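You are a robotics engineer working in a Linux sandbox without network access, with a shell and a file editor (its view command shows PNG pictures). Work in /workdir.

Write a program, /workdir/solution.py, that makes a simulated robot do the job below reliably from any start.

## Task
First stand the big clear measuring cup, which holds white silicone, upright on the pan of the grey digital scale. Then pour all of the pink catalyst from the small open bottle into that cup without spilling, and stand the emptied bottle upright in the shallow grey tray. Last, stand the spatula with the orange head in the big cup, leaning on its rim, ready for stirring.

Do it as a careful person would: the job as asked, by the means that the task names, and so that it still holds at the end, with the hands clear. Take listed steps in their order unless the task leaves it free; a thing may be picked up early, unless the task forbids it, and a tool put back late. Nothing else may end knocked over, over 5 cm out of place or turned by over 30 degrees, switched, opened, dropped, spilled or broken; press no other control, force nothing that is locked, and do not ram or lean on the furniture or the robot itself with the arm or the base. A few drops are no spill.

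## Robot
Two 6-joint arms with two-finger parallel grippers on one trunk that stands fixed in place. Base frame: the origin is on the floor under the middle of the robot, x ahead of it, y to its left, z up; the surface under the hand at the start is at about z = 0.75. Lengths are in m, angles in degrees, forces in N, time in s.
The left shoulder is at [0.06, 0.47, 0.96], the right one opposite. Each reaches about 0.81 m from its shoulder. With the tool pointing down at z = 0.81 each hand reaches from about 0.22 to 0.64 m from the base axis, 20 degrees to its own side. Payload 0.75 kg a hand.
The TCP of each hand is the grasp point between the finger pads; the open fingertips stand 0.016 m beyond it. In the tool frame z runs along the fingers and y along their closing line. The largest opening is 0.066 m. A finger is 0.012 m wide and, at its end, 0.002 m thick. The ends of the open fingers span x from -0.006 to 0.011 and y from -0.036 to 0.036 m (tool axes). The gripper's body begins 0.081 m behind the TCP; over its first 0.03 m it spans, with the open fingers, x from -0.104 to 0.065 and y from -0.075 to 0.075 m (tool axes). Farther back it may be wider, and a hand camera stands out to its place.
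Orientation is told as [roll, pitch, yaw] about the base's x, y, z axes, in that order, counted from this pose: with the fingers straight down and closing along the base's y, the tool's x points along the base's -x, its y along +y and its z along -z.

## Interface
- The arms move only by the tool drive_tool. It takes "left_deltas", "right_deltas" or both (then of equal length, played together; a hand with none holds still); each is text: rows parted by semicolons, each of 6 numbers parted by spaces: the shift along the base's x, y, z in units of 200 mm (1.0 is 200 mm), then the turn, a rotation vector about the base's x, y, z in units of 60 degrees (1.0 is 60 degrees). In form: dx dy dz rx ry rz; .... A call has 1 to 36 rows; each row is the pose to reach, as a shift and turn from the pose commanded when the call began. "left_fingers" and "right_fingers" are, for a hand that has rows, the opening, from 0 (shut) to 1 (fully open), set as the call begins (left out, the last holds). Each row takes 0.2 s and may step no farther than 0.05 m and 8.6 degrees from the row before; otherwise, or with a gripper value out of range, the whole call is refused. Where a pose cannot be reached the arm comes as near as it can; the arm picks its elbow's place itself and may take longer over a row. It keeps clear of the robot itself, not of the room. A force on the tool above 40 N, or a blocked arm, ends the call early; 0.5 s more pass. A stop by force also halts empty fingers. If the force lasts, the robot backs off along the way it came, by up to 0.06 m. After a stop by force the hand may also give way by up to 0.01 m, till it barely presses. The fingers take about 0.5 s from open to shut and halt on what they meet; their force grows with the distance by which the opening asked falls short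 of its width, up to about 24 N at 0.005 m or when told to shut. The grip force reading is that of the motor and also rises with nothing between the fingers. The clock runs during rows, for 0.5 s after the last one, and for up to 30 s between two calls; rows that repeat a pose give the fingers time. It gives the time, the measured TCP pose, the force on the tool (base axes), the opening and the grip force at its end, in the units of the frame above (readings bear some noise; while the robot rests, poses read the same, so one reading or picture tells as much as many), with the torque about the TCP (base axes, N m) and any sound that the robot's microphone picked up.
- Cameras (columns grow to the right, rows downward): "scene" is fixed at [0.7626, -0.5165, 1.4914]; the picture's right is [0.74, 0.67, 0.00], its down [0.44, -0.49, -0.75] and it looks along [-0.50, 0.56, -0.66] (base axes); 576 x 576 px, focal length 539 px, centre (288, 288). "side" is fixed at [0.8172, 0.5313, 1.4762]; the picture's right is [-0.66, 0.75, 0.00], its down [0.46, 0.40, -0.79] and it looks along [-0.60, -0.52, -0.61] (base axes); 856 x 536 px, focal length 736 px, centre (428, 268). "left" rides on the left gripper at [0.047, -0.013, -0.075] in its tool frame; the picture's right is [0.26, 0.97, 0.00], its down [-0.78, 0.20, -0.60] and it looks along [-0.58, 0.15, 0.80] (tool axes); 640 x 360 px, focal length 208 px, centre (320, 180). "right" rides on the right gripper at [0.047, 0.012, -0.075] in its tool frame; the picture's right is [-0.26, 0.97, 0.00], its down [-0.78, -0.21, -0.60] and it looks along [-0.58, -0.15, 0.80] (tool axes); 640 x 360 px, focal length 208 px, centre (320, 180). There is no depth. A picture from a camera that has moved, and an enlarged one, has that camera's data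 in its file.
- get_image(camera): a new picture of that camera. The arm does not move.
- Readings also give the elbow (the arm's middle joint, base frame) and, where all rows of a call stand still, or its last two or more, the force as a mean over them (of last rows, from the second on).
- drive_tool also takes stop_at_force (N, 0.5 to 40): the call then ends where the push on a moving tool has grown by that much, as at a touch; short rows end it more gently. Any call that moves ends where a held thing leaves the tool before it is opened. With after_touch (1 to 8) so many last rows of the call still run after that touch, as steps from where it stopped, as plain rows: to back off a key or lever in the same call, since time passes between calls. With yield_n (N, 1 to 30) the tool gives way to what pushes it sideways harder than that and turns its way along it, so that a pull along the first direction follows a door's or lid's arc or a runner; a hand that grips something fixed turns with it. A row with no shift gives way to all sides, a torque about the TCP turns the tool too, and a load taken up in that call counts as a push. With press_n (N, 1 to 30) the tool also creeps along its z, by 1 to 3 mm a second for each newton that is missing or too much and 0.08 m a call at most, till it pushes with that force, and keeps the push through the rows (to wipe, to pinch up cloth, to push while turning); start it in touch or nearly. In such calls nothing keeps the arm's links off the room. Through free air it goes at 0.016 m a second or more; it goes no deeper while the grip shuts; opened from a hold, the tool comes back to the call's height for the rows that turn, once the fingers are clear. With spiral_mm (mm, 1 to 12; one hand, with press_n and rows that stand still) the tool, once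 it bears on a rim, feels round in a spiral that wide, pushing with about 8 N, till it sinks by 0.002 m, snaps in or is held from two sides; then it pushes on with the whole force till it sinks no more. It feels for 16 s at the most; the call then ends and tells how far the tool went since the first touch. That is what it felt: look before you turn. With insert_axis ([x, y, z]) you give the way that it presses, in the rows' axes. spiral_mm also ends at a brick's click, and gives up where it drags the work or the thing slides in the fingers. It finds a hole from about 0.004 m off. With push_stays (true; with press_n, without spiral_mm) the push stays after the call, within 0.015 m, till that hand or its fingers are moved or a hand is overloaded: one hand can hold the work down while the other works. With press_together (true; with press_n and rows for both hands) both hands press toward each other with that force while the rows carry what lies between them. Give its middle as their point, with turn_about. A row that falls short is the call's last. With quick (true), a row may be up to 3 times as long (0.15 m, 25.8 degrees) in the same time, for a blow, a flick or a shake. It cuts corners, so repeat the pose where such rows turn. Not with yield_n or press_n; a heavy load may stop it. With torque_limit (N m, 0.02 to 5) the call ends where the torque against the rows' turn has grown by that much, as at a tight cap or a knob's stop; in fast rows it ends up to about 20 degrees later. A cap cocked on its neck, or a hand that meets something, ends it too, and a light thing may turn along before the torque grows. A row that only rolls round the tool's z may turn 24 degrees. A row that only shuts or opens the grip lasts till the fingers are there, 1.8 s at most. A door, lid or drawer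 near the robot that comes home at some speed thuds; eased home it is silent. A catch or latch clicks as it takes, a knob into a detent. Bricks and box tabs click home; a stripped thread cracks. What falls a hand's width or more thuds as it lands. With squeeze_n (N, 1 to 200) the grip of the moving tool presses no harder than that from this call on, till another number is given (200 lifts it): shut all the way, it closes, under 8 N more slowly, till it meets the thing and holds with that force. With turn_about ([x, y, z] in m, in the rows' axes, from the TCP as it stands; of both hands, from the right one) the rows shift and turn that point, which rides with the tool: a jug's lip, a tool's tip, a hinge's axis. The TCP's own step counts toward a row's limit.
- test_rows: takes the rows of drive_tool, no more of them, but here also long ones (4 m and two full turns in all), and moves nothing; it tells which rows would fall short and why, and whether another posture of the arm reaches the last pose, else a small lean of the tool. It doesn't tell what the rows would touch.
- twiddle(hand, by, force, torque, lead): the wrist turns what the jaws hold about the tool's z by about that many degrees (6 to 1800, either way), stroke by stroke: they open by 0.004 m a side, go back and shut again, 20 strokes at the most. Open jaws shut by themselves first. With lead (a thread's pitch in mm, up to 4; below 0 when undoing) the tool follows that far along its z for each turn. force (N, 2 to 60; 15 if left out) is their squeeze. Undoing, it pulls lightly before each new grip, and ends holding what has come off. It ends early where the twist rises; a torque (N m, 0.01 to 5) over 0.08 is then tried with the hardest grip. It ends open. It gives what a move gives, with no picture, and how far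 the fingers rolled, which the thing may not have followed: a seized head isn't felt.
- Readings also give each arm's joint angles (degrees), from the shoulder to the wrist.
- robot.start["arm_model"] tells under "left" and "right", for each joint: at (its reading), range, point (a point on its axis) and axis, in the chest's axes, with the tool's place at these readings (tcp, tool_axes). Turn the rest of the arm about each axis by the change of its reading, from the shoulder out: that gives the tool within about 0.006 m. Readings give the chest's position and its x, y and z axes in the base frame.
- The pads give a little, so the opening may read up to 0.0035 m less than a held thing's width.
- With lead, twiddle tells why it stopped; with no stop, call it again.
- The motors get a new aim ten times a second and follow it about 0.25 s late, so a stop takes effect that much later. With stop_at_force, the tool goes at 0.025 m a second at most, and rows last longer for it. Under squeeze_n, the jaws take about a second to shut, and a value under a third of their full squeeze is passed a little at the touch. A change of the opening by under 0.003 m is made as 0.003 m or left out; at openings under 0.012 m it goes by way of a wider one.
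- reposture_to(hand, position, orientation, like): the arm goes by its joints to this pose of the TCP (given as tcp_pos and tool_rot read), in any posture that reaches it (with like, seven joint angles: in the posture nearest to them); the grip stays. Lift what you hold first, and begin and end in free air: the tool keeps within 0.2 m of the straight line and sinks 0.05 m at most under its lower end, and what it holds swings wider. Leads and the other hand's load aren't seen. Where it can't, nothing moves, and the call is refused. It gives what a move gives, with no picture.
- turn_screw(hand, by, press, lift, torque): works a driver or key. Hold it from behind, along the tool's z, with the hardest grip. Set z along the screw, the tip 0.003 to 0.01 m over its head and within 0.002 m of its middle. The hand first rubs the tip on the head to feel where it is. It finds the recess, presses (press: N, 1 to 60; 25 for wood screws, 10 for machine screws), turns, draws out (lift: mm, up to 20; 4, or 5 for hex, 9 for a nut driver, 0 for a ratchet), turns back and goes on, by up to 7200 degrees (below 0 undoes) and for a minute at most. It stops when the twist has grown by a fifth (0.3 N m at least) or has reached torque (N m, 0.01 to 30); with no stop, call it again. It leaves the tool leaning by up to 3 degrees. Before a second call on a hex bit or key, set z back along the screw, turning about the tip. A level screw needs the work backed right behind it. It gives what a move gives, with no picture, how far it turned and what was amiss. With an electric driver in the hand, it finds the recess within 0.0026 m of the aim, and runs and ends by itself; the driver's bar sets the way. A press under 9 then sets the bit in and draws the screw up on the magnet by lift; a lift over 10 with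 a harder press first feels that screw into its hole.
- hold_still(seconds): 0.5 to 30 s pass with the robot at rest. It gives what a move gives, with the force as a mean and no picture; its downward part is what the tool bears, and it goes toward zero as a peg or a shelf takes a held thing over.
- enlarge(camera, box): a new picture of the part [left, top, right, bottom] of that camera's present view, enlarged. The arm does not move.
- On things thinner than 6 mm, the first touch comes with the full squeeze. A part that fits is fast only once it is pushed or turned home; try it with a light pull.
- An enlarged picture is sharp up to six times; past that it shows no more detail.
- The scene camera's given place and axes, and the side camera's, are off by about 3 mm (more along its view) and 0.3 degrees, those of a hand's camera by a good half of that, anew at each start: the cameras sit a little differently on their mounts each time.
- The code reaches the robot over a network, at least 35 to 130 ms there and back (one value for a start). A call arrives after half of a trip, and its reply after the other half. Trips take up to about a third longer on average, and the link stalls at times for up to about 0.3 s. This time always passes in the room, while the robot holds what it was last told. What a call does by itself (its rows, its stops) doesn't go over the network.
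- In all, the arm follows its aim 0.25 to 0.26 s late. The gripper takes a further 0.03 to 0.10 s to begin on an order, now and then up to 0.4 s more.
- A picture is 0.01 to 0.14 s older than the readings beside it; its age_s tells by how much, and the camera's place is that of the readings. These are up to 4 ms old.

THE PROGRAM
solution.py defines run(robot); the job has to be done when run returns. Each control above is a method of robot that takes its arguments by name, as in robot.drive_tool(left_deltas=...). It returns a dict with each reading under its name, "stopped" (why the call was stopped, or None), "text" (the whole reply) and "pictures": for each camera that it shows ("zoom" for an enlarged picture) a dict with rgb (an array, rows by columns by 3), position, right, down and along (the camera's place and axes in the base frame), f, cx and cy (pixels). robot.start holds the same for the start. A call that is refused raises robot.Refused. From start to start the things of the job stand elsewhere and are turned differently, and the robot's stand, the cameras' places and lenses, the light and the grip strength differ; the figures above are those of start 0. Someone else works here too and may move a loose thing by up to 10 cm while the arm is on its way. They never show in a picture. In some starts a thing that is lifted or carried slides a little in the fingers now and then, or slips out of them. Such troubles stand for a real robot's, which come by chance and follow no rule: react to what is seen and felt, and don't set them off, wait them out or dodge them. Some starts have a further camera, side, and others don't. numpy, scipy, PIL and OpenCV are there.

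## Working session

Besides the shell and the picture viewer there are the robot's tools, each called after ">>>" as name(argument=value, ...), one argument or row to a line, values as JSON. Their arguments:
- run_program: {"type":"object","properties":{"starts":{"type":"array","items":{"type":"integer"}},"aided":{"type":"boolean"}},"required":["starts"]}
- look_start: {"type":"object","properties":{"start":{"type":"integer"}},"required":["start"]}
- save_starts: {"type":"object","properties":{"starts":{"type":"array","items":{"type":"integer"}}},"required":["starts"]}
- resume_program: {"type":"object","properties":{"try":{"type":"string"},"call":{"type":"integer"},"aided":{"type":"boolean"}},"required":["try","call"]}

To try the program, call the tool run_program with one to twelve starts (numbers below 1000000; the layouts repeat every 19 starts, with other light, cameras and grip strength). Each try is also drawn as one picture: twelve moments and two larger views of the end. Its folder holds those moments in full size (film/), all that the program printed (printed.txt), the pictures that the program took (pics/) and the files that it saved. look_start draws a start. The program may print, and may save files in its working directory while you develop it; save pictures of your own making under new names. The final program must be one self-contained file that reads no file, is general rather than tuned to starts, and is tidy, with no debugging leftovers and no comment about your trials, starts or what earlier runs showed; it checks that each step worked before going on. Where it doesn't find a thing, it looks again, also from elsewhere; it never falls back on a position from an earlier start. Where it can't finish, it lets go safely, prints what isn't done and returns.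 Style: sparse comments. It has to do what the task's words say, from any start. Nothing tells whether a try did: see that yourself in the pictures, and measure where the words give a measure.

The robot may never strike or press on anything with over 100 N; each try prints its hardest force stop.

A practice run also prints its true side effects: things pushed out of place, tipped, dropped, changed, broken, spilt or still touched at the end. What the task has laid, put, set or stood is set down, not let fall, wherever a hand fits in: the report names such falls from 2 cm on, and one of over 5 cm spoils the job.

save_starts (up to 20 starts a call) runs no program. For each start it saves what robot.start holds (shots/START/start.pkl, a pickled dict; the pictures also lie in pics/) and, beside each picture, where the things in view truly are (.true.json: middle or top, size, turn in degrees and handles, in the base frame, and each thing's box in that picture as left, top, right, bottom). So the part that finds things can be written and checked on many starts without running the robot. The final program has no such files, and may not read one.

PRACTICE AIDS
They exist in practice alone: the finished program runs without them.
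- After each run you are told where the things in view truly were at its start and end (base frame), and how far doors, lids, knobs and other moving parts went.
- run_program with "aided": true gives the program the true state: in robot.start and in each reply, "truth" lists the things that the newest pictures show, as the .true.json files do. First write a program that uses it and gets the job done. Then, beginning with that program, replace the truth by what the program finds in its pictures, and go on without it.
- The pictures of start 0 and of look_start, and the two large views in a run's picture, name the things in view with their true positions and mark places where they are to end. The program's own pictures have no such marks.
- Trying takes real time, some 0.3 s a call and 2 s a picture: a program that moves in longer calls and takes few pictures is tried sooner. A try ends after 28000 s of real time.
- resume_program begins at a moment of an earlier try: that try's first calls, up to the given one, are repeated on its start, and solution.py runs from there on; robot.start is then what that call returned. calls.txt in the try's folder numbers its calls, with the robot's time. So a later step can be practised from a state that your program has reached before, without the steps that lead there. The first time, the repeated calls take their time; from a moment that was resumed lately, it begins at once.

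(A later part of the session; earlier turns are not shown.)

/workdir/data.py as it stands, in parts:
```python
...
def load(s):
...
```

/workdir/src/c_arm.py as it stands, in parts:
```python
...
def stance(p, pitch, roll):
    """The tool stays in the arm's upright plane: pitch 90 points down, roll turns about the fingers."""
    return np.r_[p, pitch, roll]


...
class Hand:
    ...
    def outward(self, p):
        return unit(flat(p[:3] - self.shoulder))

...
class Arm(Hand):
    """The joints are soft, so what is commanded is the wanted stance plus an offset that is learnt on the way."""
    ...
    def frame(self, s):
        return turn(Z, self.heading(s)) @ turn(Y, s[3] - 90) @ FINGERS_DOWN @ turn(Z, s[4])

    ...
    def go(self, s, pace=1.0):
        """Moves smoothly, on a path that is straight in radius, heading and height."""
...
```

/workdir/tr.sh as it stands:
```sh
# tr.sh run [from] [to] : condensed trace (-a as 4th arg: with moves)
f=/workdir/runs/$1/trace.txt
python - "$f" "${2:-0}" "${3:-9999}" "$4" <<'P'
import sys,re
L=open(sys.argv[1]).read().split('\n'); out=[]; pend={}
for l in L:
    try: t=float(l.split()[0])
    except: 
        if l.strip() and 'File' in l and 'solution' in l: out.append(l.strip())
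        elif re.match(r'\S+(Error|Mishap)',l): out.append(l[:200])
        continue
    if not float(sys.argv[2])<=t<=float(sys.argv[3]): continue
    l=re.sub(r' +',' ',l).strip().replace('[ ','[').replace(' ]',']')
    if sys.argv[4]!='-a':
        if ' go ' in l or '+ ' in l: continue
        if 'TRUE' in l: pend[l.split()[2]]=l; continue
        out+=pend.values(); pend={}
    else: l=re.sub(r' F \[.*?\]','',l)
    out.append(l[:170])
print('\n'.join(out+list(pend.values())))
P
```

```bash
cd /workdir && sh tr.sh 030_start60 288 312 -a | cut -c1-170; echo; sh tr.sh 030_start69 196 270 -a | cut -c1-170
```

```text
288.1 go r [0.375 0.055 0.94 22. -168.] err [1.1 3.1 4.4] off [3. 0. 1. 1. -1.] w 0.0133 q [59 28 0 100 0 -14 -169] #213
289.1 go r [0.375 0.055 0.938 22. -168.] err [1.1 3.1 4.6] off [3. 0. 1. 1. -1.] w 0.0133 q [59 28 0 100 0 -14 -169] #214
290.1 go r [0.375 0.055 0.936 22. -168.] err [1.2 3.3 6.5] off [3. 0. 1. 1. -1.] w 0.0133 q [59 28 0 100 0 -15 -169] #215
291.2 go r [0.375 0.055 0.934 22. -168.] err [1.9 3.6 8.3] off [3. 0. 1. 1. -1.] w 0.0133 q [59 28 0 100 0 -15 -169] #216
292.2 go r [0.375 0.055 0.932 22. -168.] err [2.1 3.7 10.3] off [3. 0. 1. 1. -1.] w 0.0133 q [59 28 0 100 0 -15 -169] #217
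293.2 go r [0.375 0.055 0.938 22. -168.] err [2.1 3.7 4.4] off [3. 0. 1. 1. -1.] w 0.0133 q [59 28 0 100 0 -15 -169] #218
293.2 touch right -1.9
295.1 fingers right 1 0.0659
300.5 go r [0.39 0.047 1.022 22. -168.] err [-1.7 4.6 -25.3] off [3. 0. 1. 1. -1.] w 0.0659 q [58 22 0 96 -6 -2 -161] #221
302.1 !! drive_tool stopped in row 5 (right hand): the arm was blocked; the commanded pose is now the measured one {}
302.1 MISHAP stopped in row 5 (right hand): the arm was blocked; the commanded pose is now the measured one
303.4 go r [0.374 0.036 1.06 25.26 -154.429] err [5.5 2.1 -23.5] off [2. -4. -8. 0. 0.] w 0.0659 q [57 16 0 95 3 6 -163] #223
306.2 go r [0.296 -0.428 1.08 90. 0.] err [7.1 11.7 0.7] off [0. 0. 3. 0. 0.] w 0.0659 q [10 -21 0 108 0 94 0] #224
307.9 fingers right 0.6 0.0402
307.9 fit 74 scene+ spatula 0.85 seen 1.00 [0.342 0.341 0.75] up [0. 0.] yaw -93
307.9 fit 75 side+ spatula 0.02 seen 0.56 [0.343 0.335 0.75] up [0. 0.] yaw -92
307.9 fit 76 scene+ spatula 0.83 seen 1.00 [0.344 0.408 0.75] up [0. 0.] yaw 85
307.9 find spatula None
307.9 fit 79 scene+ spatula 0.86 seen 1.00 [0.342 0.342 0.75] up [0. 0.] yaw -93
307.9 fit 80 side+ spatula 0.03 seen 0.56 [0.345 0.338 0.75] up [0. 0.] yaw -93
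307.9 fit 81 scene+ spatula 0.84 seen 1.00 [0.344 0.408 0.75] up [0. 0.] yaw 85
307.9 find spatula None
307.9 fit 82 scene+ spatula 0.50 seen 0.95 [0.287 -0.181 0.75] up [0. 0.] yaw 176
307.9 fit 82 scene+ spatula 0.34 seen 0.95 [0.361 -0.183 0.75] up [0. 0.] yaw -1
307.9 fit 82 scene+ spatula 0.75 seen 0.75 [0.324 0.235 0.75] up [0. 0.] yaw -100
307.9 fit 83 scene+ spatula 0.92 seen 1.00 [0.342 0.343 0.75] up [0. 0.] yaw -93
307.9 fit 83 scene+ spatula 0.91 seen 1.00 [0.344 0.408 0.75] up [0. 0.] yaw 85
307.9 fit 83 scene+ spatula 0.98 seen 1.00 [0.323 0.232 0.75] up [0. 0.] yaw -98
307.9 fit 84 scene+ spatula 0.95 seen 1.00 [0.323 0.231 0.75] up [0. 0.] yaw -98
307.9 fit 85 scene+ spatula 0.51 seen 1.00 [0.299 -0.182 0.75] up [0. 0.] yaw 176
307.9 fit 85 scene+ spatula 0.32 seen 0.85 [0.192 -0.3 0.75] up [0. 0.] yaw 80
307.9 fit 85 scene+ spatula 0.33 seen 0.89 [0.197 -0.197 0.75] up [0. 0.] yaw 91
307.9 fit 86 scene+ spatula 0.91 seen 1.00 [0.342 0.34 0.75] up [0. 0.] yaw -93
307.9 fit 86 scene+ spatula 0.87 seen 1.00 [0.344 0.408 0.75] up [0. 0.] yaw 85
307.9 fit 86 scene+ spatula 0.94 seen 1.00 [0.323 0.232 0.75] up [0. 0.] yaw -98
307.9 fit 87 scene+ spatula 0.44 seen 1.00 [0.618 -0.17 0.75] up [0. 0.] yaw 96
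307.9 fit 87 scene+ spatula 0.38 seen 0.84 [0.542 -0.261 0.75] up [0. 0.] yaw 90
307.9 fit 87 scene+ spatula 0.27 seen 1.00 [0.418 0.021 0.75] up [0. 0.] yaw -85
307.9 fit 88 scene+ spatula 0.54 seen 0.94 [0.483 0.502 0.75] up [0. 0.] yaw -0
307.9 fit 88 scene+ spatula 0.49 seen 1.00 [0.475 0.492 0.75] up [0. 0.] yaw 10
307.9 fit 88 scene+ spatula 1.06 seen 0.84 [0.342 0.393 0.75] up [0. 0.] yaw 85
307.9 fit 89 scene+ spatula 0.85 seen 1.00 [0.344 0.407 0.75] up [0. 0.] yaw 85
307.9 fit 90 scene+ spatula 0.38 seen 1.00 [0.541 -0.258 0.75] up [0. 0.] yaw 90
307.9 fit 90 scene+ spatula 0.47 seen 1.00 [0.617 -0.17 0.75] up [0. 0.] yaw 96
307.9 fit 90 scene+ spatula 0.29 seen 1.00 [0.602 -0.267 0.75] up [0. 0.] yaw -99
307.9 fit 91 scene+ spatula 0.48 seen 1.00 [0.491 0.533 0.75] up [0. 0.] yaw -21
307.9 fit 91 scene+ spatula 0.49 seen 1.00 [0.536 0.503 0.75] up [0. 0.] yaw 156
307.9 fit 91 scene+ spatula 0.53 seen 0.88 [0.351 0.513 0.75] up [0. 0.] yaw 94
307.9 fit 92 side+ spatula 0.83 seen 1.00 [0.318 -0.163 0.75] up [0. 0.] yaw -86
307.9 fit 92 side+ spatula 0.84 seen 1.00 [0.313 -0.084 0.75] up [0. 0.] yaw 94
307.9 fit 92 side+ spatula 0.49 seen 0.95 [0.312 0.117 0.75] up [0. 0.] yaw 180
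307.9 fit 93 side+ spatula 0.83 seen 1.00 [0.318 -0.164 0.75] up [0. 0.] yaw -86
307.9 fit 93 side+ spatula 0.80 seen 1.00 [0.313 -0.102 0.75] up [0. 0.] yaw 95
307.9 fit 93 side+ spatula 0.50 seen 1.00 [0.309 0.116 0.75] up [0. 0.] yaw -179
307.9 fit 94 side+ spatula 1.09 seen 0.76 [0.312 -0.083 0.75] up [0. 0.] yaw 93
307.9 fit 95 side+ spatula 0.81 seen 1.00 [0.312 -0.083 0.75] up [0. 0.] yaw 93
307.9 fit 94 side+ spatula 0.80 seen 1.00 [0.319 -0.164 0.75] up [0. 0.] yaw -85
307.9 fit 94 side+ spatula 0.48 seen 0.84 [0.246 -0.595 0.75] up [0. 0.] yaw 10
307.9 fit 96 side+ spatula 0.82 seen 1.00 [0.318 -0.163 0.75] up [0. 0.] yaw -86
307.9 fit 96 side+ spatula 0.83 seen 1.00 [0.312 -0.084 0.75] up [0. 0.] yaw 94
307.9 fit 96 side+ spatula 0.46 seen 1.00 [0.308 0.117 0.75] up [0. 0.] yaw -177
307.9 fit 97 side+ spatula 0.82 seen 1.00 [0.318 -0.164 0.75] up [0. 0.] yaw -86
307.9 fit 97 side+ spatula 0.85 seen 1.00 [0.313 -0.084 0.75] up [0. 0.] yaw 94
307.9 fit 97 side+ spatula 0.78 seen 1.00 [0.313 -0.101 0.75] up [0. 0.] yaw 95
307.9 fit 98 side+ spatula 0.84 seen 1.00 [0.318 -0.163 0.75] up [0. 0.] yaw -86
307.9 fit 98 side+ spatula 0.85 seen 1.00 [0.312 -0.084 0.75] up [0. 0.] yaw 94
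307.9 fit 98 side+ spatula 0.50 seen 1.00 [0.305 0.116 0.75] up [0. 0.] yaw -179
307.9 fit 99 side+ spatula 0.82 seen 1.00 [0.317 -0.164 0.75] up [0. 0.] yaw -86
307.9 fit 99 side+ spatula 0.77 seen 1.00 [0.314 -0.102 0.75] up [0. 0.] yaw 94
307.9 fit 99 side+ spatula 0.40 seen 0.92 [0.289 -0.078 0.75] up [0. 0.] yaw -7
307.9 fit 100 side+ spatula 0.82 seen 1.00 [0.318 -0.163 0.75] up [0. 0.] yaw -86
307.9 fit 100 side+ spatula 0.84 seen 1.00 [0.312 -0.084 0.75] up [0. 0.] yaw 93
307.9 fit 100 side+ spatula 0.50 seen 1.00 [0.311 0.131 0.75] up [0. 0.] yaw -180
307.9 comb spatula None

196.6 go r [0.318 -0.158 1.06 37.517 0.] err [5.8 1.1 -12.5] off [12. 1. 5. -1. 1.] w 0.066 q [49 -17 0 125 0 20 0] #150
198.8 go r [0.296 -0.428 1.08 90. 0.] err [-2.9 -0.2 -5.4] off [0. 0. 3. 0. 0.] w 0.066 q [10 -21 0 109 0 94 0] #151
198.8 fit 56 scene+ tray 1.16 seen 0.93 [0.374 -0.093 0.749] up [0. 0.] yaw 3
198.8 still tray True
198.8 DONE stand_bottle_in_tray
201.2 fingers right 0.6 0.04
201.2 fit 59 scene+ spatula 1.94 seen 1.00 [0.524 -0.306 0.75] up [0. 0.] yaw -127
201.2 fit 60 side+ spatula 1.83 seen 1.00 [0.534 -0.296 0.75] up [0. 0.] yaw -127
201.2 find spatula [0.529 -0.301 0.75]
206.3 go r [0.484 -0.29 1.06 90. 149.71] err [-5. -1. -1.3] off [0. 0. 3. 0. 0.] w 0.04 q [23 21 0 61 0 98 149] #158
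208.6 go r [0.562 -0.257 0.896 90. 149.71] err [-3.4 1. -0.1] off [5. 1. 4. -1. 1.] w 0.04 q [23 44 0 55 0 82 150] #159
208.6 fit 61 right spatula 1.87 seen 1.00 [0.528 -0.299 0.75] up [-0.2 -0.6] yaw -128
208.6 learn right [0.7 -0.2 0.3 -1.4 0.2 0.1] [-1.4 -0.6 1.6 2.2 0.1 -0.7]
208.6 fit 61 right spatula 1.87 seen 1.00 [0.529 -0.301 0.75] up [-0.1 -0.1] yaw -128
208.6 sight spatula [0.529 -0.301 0.75]
210.5 go r [0.562 -0.257 0.821 90. 150.594] err [0.1 1.7 5.] off [5. 1. 4. -1. 1.] w 0.04 q [23 48 0 60 0 71 151] #161
211.5 go r [0.562 -0.257 0.821 90. 150.594] err [-1.2 0.6 -1.5] off [5. -1. -1. -1. 1.] w 0.04 q [23 48 0 61 0 71 152] #162
211.5 fit 62 right spatula 1.85 seen 1.00 [0.529 -0.301 0.751] up [-0. -0.1] yaw -128
211.5 sight spatula [0.529 -0.301 0.751]
212.7 go r [0.563 -0.257 0.807 90. 150.747] err [-1. 0.6 -0.3] off [5. -1. -1. -1. 1.] w 0.04 q [23 49 0 61 0 69 152] #164
213.8 go r [0.563 -0.257 0.787 90. 150.747] err [-0.2 1. -1.5] off [5. -1. -1. -1. 1.] w 0.04 q [23 52 0 61 0 67 152] #165
214.8 go r [0.563 -0.257 0.779 90. 150.747] err [-0.7 0.7 -1.9] off [5. -1. -1. -1. 1.] w 0.04 q [23 52 0 62 0 66 152] #166
215.8 go r [0.563 -0.257 0.777 90. 150.747] err [-0.2 0.9 -1.1] off [5. -1. -1. -1. 1.] w 0.04 q [23 52 0 62 0 66 152] #167
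216.7 go r [0.563 -0.257 0.775 90. 150.747] err [-1. 0.5 -2.3] off [5. -1. -1. -1. 1.] w 0.04 q [23 53 0 62 0 66 152] #168
217.7 go r [0.563 -0.257 0.773 90. 150.747] err [-0.7 0.4 -2.1] off [5. -1. -1. -1. 1.] w 0.04 q [23 53 0 62 0 65 152] #169
218.8 go r [0.563 -0.257 0.771 90. 150.747] err [-0.7 0.5 -1.2] off [5. -1. -1. -1. 1.] w 0.04 q [23 53 0 62 0 65 152] #170
219.8 go r [0.563 -0.257 0.769 90. 150.747] err [-0.6 0.5 0.7] off [5. -1. -1. -1. 1.] w 0.04 q [23 53 0 62 0 65 152] #171
220.8 go r [0.563 -0.257 0.767 90. 150.747] err [-0.5 0.4 2.7] off [5. -1. -1. -1. 1.] w 0.0403 q [23 53 0 62 0 65 152] #172
221.7 go r [0.563 -0.257 0.765 90. 150.747] err [-0.3 0.4 4.6] off [5. -1. -1. -1. 1.] w 0.0403 q [23 53 0 62 0 65 152] #173
222.7 go r [0.563 -0.257 0.774 90. 150.747] err [-0.5 0.4 -5.] off [5. -1. -1. -1. 1.] w 0.0403 q [23 53 0 62 0 65 152] #174
222.7 touch right 2.7
222.7 fit 63 right spatula 0.02 seen 1.00 [0.531 -0.298 0.749] up [-0.1 -0.1] yaw -128
222.7 sight spatula None
222.7 MISHAP the spatula is not between the fingers
224.9 go r [0.563 -0.257 0.91 90. 150.747] err [-3. -1.5 -31.6] off [5. -1. -1. -1. 1.] w 0.04 q [23 46 0 53 0 84 152] #176
226.1 go r [0.563 -0.257 0.91 90. 150.747] err [0.8 -0.1 0.4] off [8. 1. 31. -4. 1.] w 0.04 q [23 44 0 51 0 85 152] #177
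228.2 go r [0.484 -0.291 1.06 90. 150.747] err [7.8 1.7 7.6] off [8. 1. 31. -4. 1.] w 0.04 q [23 24 0 56 0 100 152] #178
230.9 go r [0.296 -0.428 1.08 90. 0.] err [-1.3 -1.4 -0.6] off [0. 0. 3. 0. 0.] w 0.04 q [10 -21 0 108 0 94 0] #179
232.3 fingers right 0.6 0.04
232.3 fit 66 scene+ spatula 1.68 seen 1.00 [0.581 -0.381 0.75] up [0. 0.] yaw -140
232.3 fit 67 side+ spatula 1.77 seen 1.00 [0.59 -0.371 0.75] up [0. 0.] yaw -141
232.3 find spatula [0.586 -0.376 0.75]
237.4 go r [0.509 -0.368 1.06 90. 153.628] err [-4.5 -2.2 -0.9] off [0. 0. 3. 0. 0.] w 0.04 q [13 21 0 61 0 98 153] #185
240.0 go r [0.629 -0.341 0.896 90. 153.628] err [-1.2 1.6 -2.9] off [4. 2. 4. -1. 1.] w 0.04 q [13 58 0 29 0 94 154] #186
240.0 fit 68 right spatula 1.87 seen 1.00 [0.586 -0.374 0.75] up [-0.1 -0.2] yaw -141
240.0 learn right [0.6 -0.2 0.3 -1.5 0.2 0.1] [-1.5 -0.6 1.6 2.2 0.2 -0.7]
240.0 fit 68 right spatula 1.87 seen 1.00 [0.586 -0.375 0.75] up [-0.1 -0.1] yaw -141
240.0 sight spatula [0.586 -0.375 0.75]
242.0 go r [0.628 -0.34 0.821 90. 153.547] err [0.1 0.7 3.5] off [4. 2. 4. -1. 1.] w 0.04 q [13 59 0 40 0 81 154] #188
242.0 fit 69 right spatula 1.86 seen 1.00 [0.585 -0.376 0.75] up [-0.1 -0.1] yaw -141
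242.0 sight spatula [0.585 -0.376 0.75]
243.2 go r [0.628 -0.341 0.806 90. 153.551] err [-0.3 1.1 3.] off [4. 2. 4. -1. 1.] w 0.04 q [13 59 0 42 0 78 154] #190
244.4 go r [0.628 -0.341 0.786 90. 153.551] err [-1. 1.1 2.7] off [4. 2. 4. -1. 1.] w 0.04 q [13 60 0 43 0 76 154] #191
245.4 go r [0.628 -0.341 0.778 90. 153.551] err [-2. 0.9 -2.2] off [4. 2. 1. -1. 1.] w 0.04 q [13 62 0 43 0 75 154] #192
246.3 go r [0.628 -0.341 0.776 90. 153.551] err [-2.4 0.9 -3.] off [4. 2. 1. -1. 1.] w 0.04 q [13 62 0 43 0 75 154] #193
247.3 go r [0.628 -0.341 0.774 90. 153.551] err [-2.5 1.1 -3.3] off [4. 2. 1. -1. 1.] w 0.04 q [13 62 0 43 0 75 154] #194
248.3 go r [0.628 -0.341 0.772 90. 153.551] err [-2. 1.3 -2.2] off [4. 2. 1. -1. 1.] w 0.04 q [13 62 0 43 0 74 154] #195
249.2 go r [0.628 -0.341 0.77 90. 153.551] err [-1.5 1.4 -0.2] off [4. 2. 1. -1. 1.] w 0.04 q [13 62 0 43 0 74 154] #196
250.2 go r [0.628 -0.341 0.768 90. 153.551] err [-1.5 1.4 1.7] off [4. 2. 1. -1. 1.] w 0.04 q [13 62 0 43 0 74 154] #197
251.2 go r [0.628 -0.341 0.766 90. 153.551] err [-1.3 1.3 3.6] off [4. 2. 1. -1. 1.] w 0.0403 q [13 62 0 43 0 74 154] #198
252.1 go r [0.628 -0.341 0.776 90. 153.551] err [-1.6 1.4 -6.1] off [4. 2. 1. -1. 1.] w 0.04 q [13 62 0 43 0 74 154] #199
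252.1 touch right 3.8
252.1 fit 70 right spatula 1.76 seen 0.96 [0.587 -0.375 0.75] up [0.3 0.3] yaw -140
252.1 sight spatula [0.587 -0.375 0.75]
253.9 fingers right 0 0.0135
253.9 fit 71 right spatula 1.96 seen 0.73 [-0.053 0. 0.023] up [1.7 0.2] yaw 179
253.9 held spatula [2.3 0.2 3.4] turn [0.2 -1.7 -0.5]
255.6 go r [0.628 -0.341 0.798 90. 153.551] err [-7.1 0.2 -23.6] off [4. 2. 1. -1. 1.] w 0.0135 q [13 62 0 42 0 77 154] #203
256.9 go r [0.628 -0.341 0.798 90. 153.551] err [-1.9 1.3 -8.4] off [12. 2. 25. -3. 1.] w 0.0135 q [13 62 0 40 0 79 155] #204
256.9 fit 72 right spatula 2.04 seen 0.72 [-0.052 0.001 0.032] up [-5.3 0.2] yaw 179
259.0 !! drive_tool None {'right hand out of reach, approached as far as the arm can': 'row 6 (row 6: the arm is stretched; short by 0.005 m and 0.0 degrees)'}
259.0 MISHAP the right hand fell short
261.3 go r [0.628 -0.342 0.827 96.288 153.551] err [-4.4 -0.2 -3.8] off [3. -1. -3. 0. 0.] w 0.0135 q [13 70 0 18 0 98 154] #207
262.0 !! drive_tool None {'right hand out of reach, approached as far as the arm can': 'row 1 (row 1: joint 2 at its end (1 is at the shoulder); short by 0.006 m and 1.0 
262.0 MISHAP the right hand fell short
263.4 !! drive_tool None {'right hand out of reach, approached as far as the arm can': 'row 4 (row 4: joint 2 at its end (1 is at the shoulder); short by 0.005 m and 0.0 
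263.4 MISHAP the right hand fell short
264.4 !! drive_tool None {'right hand out of reach, approached as far as the arm can': 'row 2 (row 2: joint 2 at its end (1 is at the shoulder); short by 0.004 m and 0.0 
264.4 MISHAP the right hand fell short
```

View /workdir/runs/030_start69/film.png

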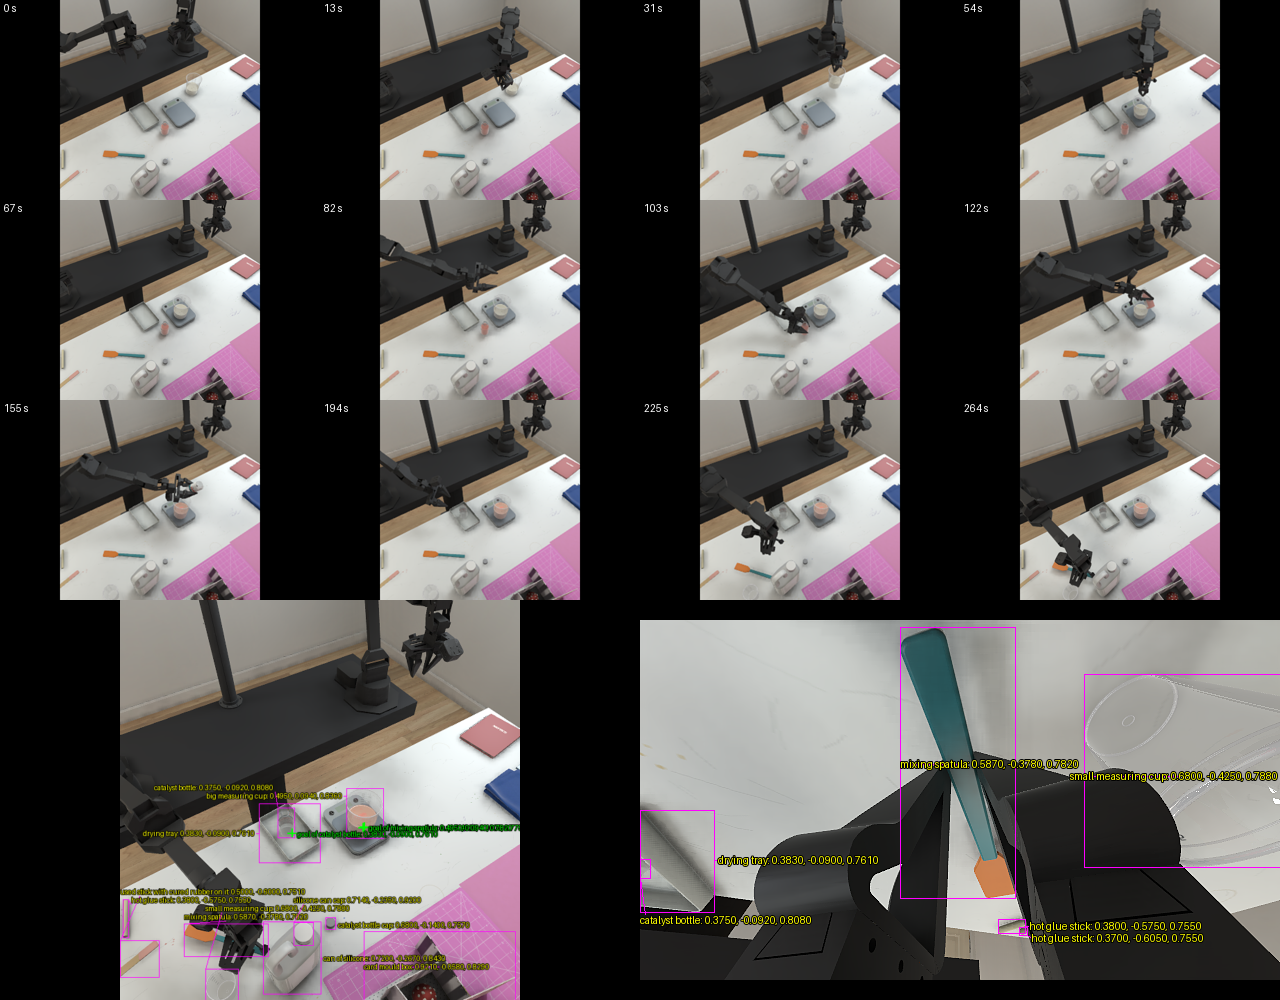

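```bash
cd /workdir && python - <<'E'
import pickle,json,glob,numpy as np
s=pickle.load(open('shots/0/start.pkl','rb'))
m=s['arm_model']['right']
for k,v in m.items(): print(k,np.round(v,4).tolist())
print(s['chest position'])
seen=set()
for n in range(19):
    t=json.load(open(glob.glob('shots/%d/**/*scene*.true.json'%n,recursive=True)[0]))
    t=t if isinstance(t,list) else t.get('things',t)
    d={x['name']:x for x in t}
    print(n,[ (k[:6],(d[k].get('centre') or d[k].get('top'))[:2]) for k in ('digital scale','catalyst bottle','mixing spatula') if k in d])
E
cat src/a_head.py src/b_vision.py src/c_arm.py > solution.py; cat >> solution.py <<'E'
def run(robot):
    a=Arm(robot,'right'); a.command=np.array([0.393,0.047,1.023,23,-169.]); a.offset=np.zeros(5); a.wanted=a.command.copy()
    print(a.joints)
    for k in range(14):
        s=a.command+np.r_[-0.001*a.outward(a.command),0.0015,0.3,0]
        row=np.r_[(s[:3]-a.command[:3])/0.2,Rotation.from_matrix(a.frame(s)@a.frame(a.command).T).as_rotvec(degrees=True)/60]
        r=robot.drive_tool(right_deltas=' '.join('%.6f'%v for v in row)); a.command=s
        print(r['t'],r['right_joint angles'],r['stopped'],'reach' in r['text'])
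E
```

```text
at [60.49, 19.69, 0.0, 52.01, 0.02, 109.05, 60.35]
range [[-175.0, 175.0], [-104.0, 70.0], [0.0, 0.0], [2.0, 178.0], [-175.0, 175.0], [-105.0, 126.0], [-175.0, 175.0]]
point [[0.06, -0.47, -0.0481], [0.06, -0.47, 0.0], [0.06, -0.47, 0.0], [0.1374, -0.3332, 0.2624], [0.2309, -0.168, 0.3252], [0.2777, -0.0853, 0.3566], [0.277, -0.0865, 0.2519]]
axis [[0.0, 0.0, 1.0], [-0.8703, 0.4925, 0.0], [0.0, 0.0, 0.0], [-0.8703, 0.4925, 0.0], [0.4676, 0.8263, 0.314], [-0.8704, 0.4924, 0.0003], [-0.0067, -0.0112, -0.9999]]Traceback (most recent call last):
  File "<stdin>", line 4, in <module>
    return _wrapfunc(a, 'round', decimals=decimals, out=out)
    return _wrapit(obj, method, *args, **kwds)
    result = getattr(arr, method)(*args, **kwds)
numpy._core._exceptions._UFuncOutputCastingError: Cannot cast ufunc 'multiply' output from dtype('float64') to dtype('bool') with casting rule 'same_kind'
```

>>> resume_program(
  try="030_start60",
  call=221,
)

```text
start 60: the program crashed; ended at 301 s after 0 calls; force stops 0; side effects: none; picture: runs/031_start60/film.png
truly, at the start (base frame, m): big measuring cup middle [0.283, 0.321, 0.811], turned -17.0 degrees; scale pan top [0.342, 0.05, 0.775], turned -88.0 degrees; catalyst bottle middle [0.47, -0.04, 0.804], turned -135.0 degrees; drying tray middle [0.298, -0.126, 0.761], turned -1.0 degrees; mixing spatula middle [0.361, -0.346, 0.754], turned 65.0 degrees; scale tare key middle [0.251, 0.003, 0.772], slid to -0.0 (shut 0.0, open 0.002); scale power key middle [0.251, 0.097, 0.772], slid to -0.0 (shut 0.0, open 0.002); digital scale middle [0.32, 0.05, 0.762], turned -90.0 degrees; silicone can cap middle [0.56, -0.286, 0.92], turned -82.0 degrees
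truly, at the end (base frame, m): big measuring cup middle [0.345, 0.047, 0.836], turned -29.0 degrees; scale pan top [0.342, 0.05, 0.775], turned -88.0 degrees; catalyst bottle middle [0.298, -0.138, 0.808], turned -135.0 degrees; drying tray middle [0.3, -0.124, 0.761], turned -1.0 degrees; mixing spatula middle [0.368, 0.06, 0.874], turned -150.0 degrees; digital scale middle [0.32, 0.05, 0.762], turned -90.0 degrees; scale tare key middle [0.251, 0.003, 0.772], slid to -0.0 (shut 0.0, open 0.002); scale power key middle [0.251, 0.097, 0.772], slid to -0.0 (shut 0.0, open 0.002); catalyst bottle cap middle [0.53, -0.19, 0.757], turned -90.0 degrees; silicone can cap middle [0.56, -0.286, 0.92], turned -82.0 degrees; microfibre cloth middle [0.515, 0.568, 0.761], its own corners [[0.439, 0.651, 0.753], [0.435, 0.641, 0.759], [0.423, 0.636, 0.762], [0.445, 0.652, 0.77]], 27% lying open; can of silicone middle [0.565, -0.318, 0.843], turned -82.0 degrees; notebook middle [0.265, 0.735, 0.756], turned 7.0 degrees
truly, parts that move: scale tare key slides from 0 (shut) to 2 (open) mm: -0 at the start, -0 to -0 on the way, -0 at the end; scale power key slides from 0 (shut) to 2 (open) mm: -0 at the start, -0 to -0 on the way, -0 at the end
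[57.5, 22.1, 0.0, 95.5, -5.8, -1.6, -160.8]
Traceback (most recent call last):
  File "solution.py", line 692, in run
    s=a.command+np.r_[-0.001*a.outward(a.command),0.0015,0.3,0]
      ~~~~~~~~~^~~~~~~~~~~~~~~~~~~~~~~~~~~~~~~~~~~~~~~~~~~~~~~~
ValueError: operands could not be broadcast together with shapes (5,) (6,)
```

```bash
cd /workdir && python - <<'E'
import pickle,json,glob,numpy as np
s=pickle.load(open('shots/0/start.pkl','rb'))
m=s['arm_model']['right']
print({k:v for k,v in m.items() if k not in ('at','range','point','axis')})
P=np.array(m['point']); print(np.linalg.norm(P[3]-P[1]),np.linalg.norm(P[5]-P[3]))
for a,b in ((1,3),(3,5)): d=P[b]-P[a]; print(np.degrees(np.arctan2(np.hypot(*d[:2]),d[2])))
for n in range(19):
    t=json.load(open(glob.glob('shots/%d/**/*scene*.true.json'%n,recursive=True)[0]))
    t=t if isinstance(t,list) else t.get('things',t)
    d={x['name']:x for x in t}
    print(n,[ (k[:6],(d[k].get('centre') or d[k].get('top'))[:2]) for k in ('digital scale','catalyst bottle','mixing spatula') if k in d])
E
sed -i 's/np.r_\[-0.001\*a.outward(a.command),0.0015,0.3,0\]/np.r_[-0.001*a.outward(a.command)+0.0015*Z,0.1,0]/' solution.py
```

```text
{'slides': [False, False, False, False, False, False, False], 'tcp': [0.2764, -0.0876, 0.1569], 'tool_axes': [[-1.0, -0.0018, 0.0059], [-0.0019, 0.9999, -0.0112], [-0.0059, -0.0112, -0.9999]]}
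0.3058737648115641 0.30002023265106637
30.921711985212966
71.70082262246952
0 [('digita', [0.37, 0.1]), ('cataly', [0.46, -0.197]), ('mixing', [0.366, -0.273])]
1 [('digita', [0.37, 0.1]), ('cataly', [0.414, -0.042]), ('mixing', [0.314, -0.274])]
2 [('digita', [0.37, 0.15]), ('cataly', [0.539, -0.015]), ('mixing', [0.414, -0.24])]
3 [('digita', [0.32, 0.05]), ('cataly', [0.47, -0.04]), ('mixing', [0.361, -0.346])]
4 [('digita', [0.42, 0.15]), ('cataly', [0.502, -0.075]), ('mixing', [0.499, -0.264])]
5 [('digita', [0.47, 0.1]), ('cataly', [0.593, -0.148]), ('mixing', [0.492, -0.263])]
6 [('digita', [0.42, 0.1]), ('cataly', [0.454, -0.047]), ('mixing', [0.416, -0.306])]
7 [('digita', [0.37, 0.1]), ('cataly', [0.495, -0.13]), ('mixing', [0.433, -0.356])]
8 [('digita', [0.37, 0.05]), ('cataly', [0.544, -0.073]), ('mixing', [0.281, -0.357])]
9 [('digita', [0.37, 0.15]), ('cataly', [0.506, 0.091]), ('mixing', [0.353, -0.187])]
10 [('digita', [0.37, 0.1]), ('cataly', [0.425, -0.048]), ('mixing', [0.445, -0.326])]
11 [('digita', [0.37, 0.1]), ('cataly', [0.501, -0.09]), ('mixing', [0.296, -0.307])]
12 [('digita', [0.47, 0.1]), ('cataly', [0.534, -0.045]), ('mixing', [0.532, -0.301])]
13 [('digita', [0.42, 0.1]), ('cataly', [0.542, -0.132]), ('mixing', [0.393, -0.338])]
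14 [('digita', [0.42, 0.1]), ('cataly', [0.533, -0.089]), ('mixing', [0.478, -0.3])]
15 [('digita', [0.42, 0.05]), ('cataly', [0.471, -0.156]), ('mixing', [0.481, -0.298])]
16 [('digita', [0.42, 0.1]), ('cataly', [0.574, -0.036]), ('mixing', [0.332, -0.315])]
17 [('digita', [0.37, 0.1]), ('cataly', [0.491, -0.134]), ('mixing', [0.436, -0.248])]
18 [('digita', [0.42, 0.1]), ('cataly', [0.562, -0.004]), ('mixing', [0.362, -0.289])]
```

>>> resume_program(
  try="030_start60",
  call=221,
)

```text
start 60: the program ran to its end; ended at 313 s after 14 calls; force stops 0; side effects: none; picture: runs/032_start60/film.png
truly, at the start (base frame, m): big measuring cup middle [0.283, 0.321, 0.811], turned -17.0 degrees; scale pan top [0.342, 0.05, 0.775], turned -88.0 degrees; catalyst bottle middle [0.47, -0.04, 0.804], turned -135.0 degrees; drying tray middle [0.298, -0.126, 0.761], turned -1.0 degrees; mixing spatula middle [0.361, -0.346, 0.754], turned 65.0 degrees; scale tare key middle [0.251, 0.003, 0.772], slid to -0.0 (shut 0.0, open 0.002); scale power key middle [0.251, 0.097, 0.772], slid to -0.0 (shut 0.0, open 0.002); digital scale middle [0.32, 0.05, 0.762], turned -90.0 degrees; silicone can cap middle [0.56, -0.286, 0.92], turned -82.0 degrees
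truly, at the end (base frame, m): big measuring cup middle [0.345, 0.047, 0.836], turned -29.0 degrees; scale pan top [0.342, 0.05, 0.775], turned -88.0 degrees; catalyst bottle middle [0.298, -0.138, 0.808], turned -135.0 degrees; drying tray middle [0.3, -0.124, 0.761], turned -1.0 degrees; mixing spatula middle [0.368, 0.06, 0.874], turned -150.0 degrees; digital scale middle [0.32, 0.05, 0.762], turned -90.0 degrees; scale tare key middle [0.251, 0.003, 0.772], slid to -0.0 (shut 0.0, open 0.002); scale power key middle [0.251, 0.097, 0.772], slid to -0.0 (shut 0.0, open 0.002); catalyst bottle cap middle [0.53, -0.19, 0.757], turned -90.0 degrees; silicone can cap middle [0.56, -0.286, 0.92], turned -82.0 degrees; microfibre cloth middle [0.515, 0.568, 0.761], its own corners [[0.439, 0.651, 0.753], [0.435, 0.641, 0.759], [0.423, 0.636, 0.762], [0.445, 0.652, 0.77]], 27% lying open; can of silicone middle [0.565, -0.318, 0.843], turned -82.0 degrees; notebook middle [0.265, 0.735, 0.756], turned 7.0 degrees
truly, parts that move: scale tare key slides from 0 (shut) to 2 (open) mm: -0 at the start, -0 to -0 on the way, -0 at the end; scale power key slides from 0 (shut) to 2 (open) mm: -0 at the start, -0 to -0 on the way, -0 at the end
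[57.5, 22.1, 0.0, 95.5, -5.8, -1.6, -160.8]
301.4 [57.4, 22.0, 0.0, 95.3, -4.9, -1.4, -161.2] None False
302.2 [57.4, 21.7, 0.0, 95.3, -4.8, -1.1, -162.8] None False
303.0 [57.4, 21.2, 0.0, 95.3, -4.6, -0.9, -164.1] None False
303.9 [57.4, 21.1, 0.0, 95.3, -4.5, -0.9, -164.3] None False
304.8 [57.4, 20.7, 0.0, 95.3, -4.1, 0.2, -164.5] None False
305.6 [57.4, 20.4, 0.0, 95.3, -4.4, 0.5, -164.1] None False
306.5 [57.4, 20.1, 0.0, 95.3, -4.6, 0.5, -163.9] None False
307.3 [57.3, 19.9, 0.0, 95.3, -5.0, 0.8, -163.5] None False
308.1 [57.1, 19.6, 0.0, 95.3, -5.4, 1.4, -163.2] None False
309.0 [57.2, 19.4, 0.0, 95.3, -5.9, 1.5, -162.7] None False
309.8 [57.2, 19.2, 0.0, 95.3, -6.1, 1.7, -162.5] None False
310.7 [57.2, 18.8, 0.0, 95.3, -6.0, 1.8, -162.6] None False
311.5 [57.2, 18.6, 0.0, 95.5, -6.0, 1.9, -162.7] None False
312.6 [57.1, 18.3, 0.0, 95.5, -5.5, 2.5, -163.3] None False
```

```bash
cd /workdir && cat src/a_head.py src/b_vision.py src/c_arm.py > solution.py; cat >> solution.py <<'E'
def run(robot):
    a=Arm(robot,'right'); a.command=np.array([0.393,0.047,1.023,23,-169.]); a.offset=np.array([.003,0,.001,1,-1]); a.wanted=a.command-a.offset
    send=a.send
    def chunks(commands):
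        print(len(commands))
        for k in range(0,8,1):
            s=commands[k]
            row=np.r_[(s[:3]-a.command[:3])/0.2,Rotation.from_matrix(a.frame(s)@a.frame(a.command).T).as_rotvec(degrees=True)/60]
            r=robot.drive_tool(right_deltas=' '.join('%.6f'%v for v in row)); a.command=s
            print(r['t'],r['right_joint angles'],r['stopped'],'reach' in r['text'])
    a.send=chunks
    a.go(stance([0.282,-0.067,1.075],22,-168),0.6)
E
```

```text
(no output)
```

>>> resume_program(
  try="030_start60",
  call=221,
)

```text
start 60: the program ran to its end; ended at 308 s after 8 calls; force stops 0; side effects: none; picture: runs/033_start60/film.png
truly, at the start (base frame, m): big measuring cup middle [0.283, 0.321, 0.811], turned -17.0 degrees; scale pan top [0.342, 0.05, 0.775], turned -88.0 degrees; catalyst bottle middle [0.47, -0.04, 0.804], turned -135.0 degrees; drying tray middle [0.298, -0.126, 0.761], turned -1.0 degrees; mixing spatula middle [0.361, -0.346, 0.754], turned 65.0 degrees; scale tare key middle [0.251, 0.003, 0.772], slid to -0.0 (shut 0.0, open 0.002); scale power key middle [0.251, 0.097, 0.772], slid to -0.0 (shut 0.0, open 0.002); digital scale middle [0.32, 0.05, 0.762], turned -90.0 degrees; silicone can cap middle [0.56, -0.286, 0.92], turned -82.0 degrees
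truly, at the end (base frame, m): big measuring cup middle [0.345, 0.047, 0.836], turned -29.0 degrees; scale pan top [0.342, 0.05, 0.775], turned -88.0 degrees; catalyst bottle middle [0.298, -0.138, 0.808], turned -135.0 degrees; drying tray middle [0.3, -0.124, 0.761], turned -1.0 degrees; mixing spatula middle [0.368, 0.06, 0.874], turned -150.0 degrees; scale tare key middle [0.251, 0.003, 0.772], slid to -0.0 (shut 0.0, open 0.002); digital scale middle [0.32, 0.05, 0.762], turned -90.0 degrees; scale power key middle [0.251, 0.097, 0.772], slid to -0.0 (shut 0.0, open 0.002); silicone can cap middle [0.56, -0.286, 0.92], turned -82.0 degrees; catalyst bottle cap middle [0.53, -0.19, 0.757], turned -90.0 degrees; microfibre cloth middle [0.515, 0.568, 0.761], its own corners [[0.439, 0.651, 0.753], [0.435, 0.641, 0.759], [0.423, 0.636, 0.762], [0.445, 0.652, 0.77]], 27% lying open; can of silicone middle [0.565, -0.318, 0.843], turned -82.0 degrees; notebook middle [0.265, 0.735, 0.756], turned 7.0 degrees
truly, parts that move: scale tare key slides from 0 (shut) to 2 (open) mm: -0 at the start, -0 to -0 on the way, -0 at the end; scale power key slides from 0 (shut) to 2 (open) mm: -0 at the start, -0 to -0 on the way, -0 at the end
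13
301.4 [57.3, 21.6, 0.0, 95.3, -4.8, -1.4, -160.3] None False
302.2 [57.3, 20.2, 0.0, 96.6, -3.0, -1.3, -159.9] None False
303.4 [57.7, 18.0, 0.0, 99.0, 5.0, -1.6, -160.4] stopped in row 1 (right hand): the arm was blocked; the commanded pose is now the measured one False
304.4 [57.6, 17.1, 0.0, 101.7, 0.6, -2.2, -159.7] None False
305.2 [57.9, 14.0, 0.0, 104.9, 0.9, -2.4, -159.9] None False
306.2 [58.4, 10.3, 0.0, 108.6, -2.4, -2.5, -157.7] None False
307.0 [58.5, 7.0, 0.0, 111.7, -2.9, -2.6, -157.4] None False
307.8 [59.1, 3.4, 0.0, 114.6, -3.4, -2.1, -156.8] None False
```

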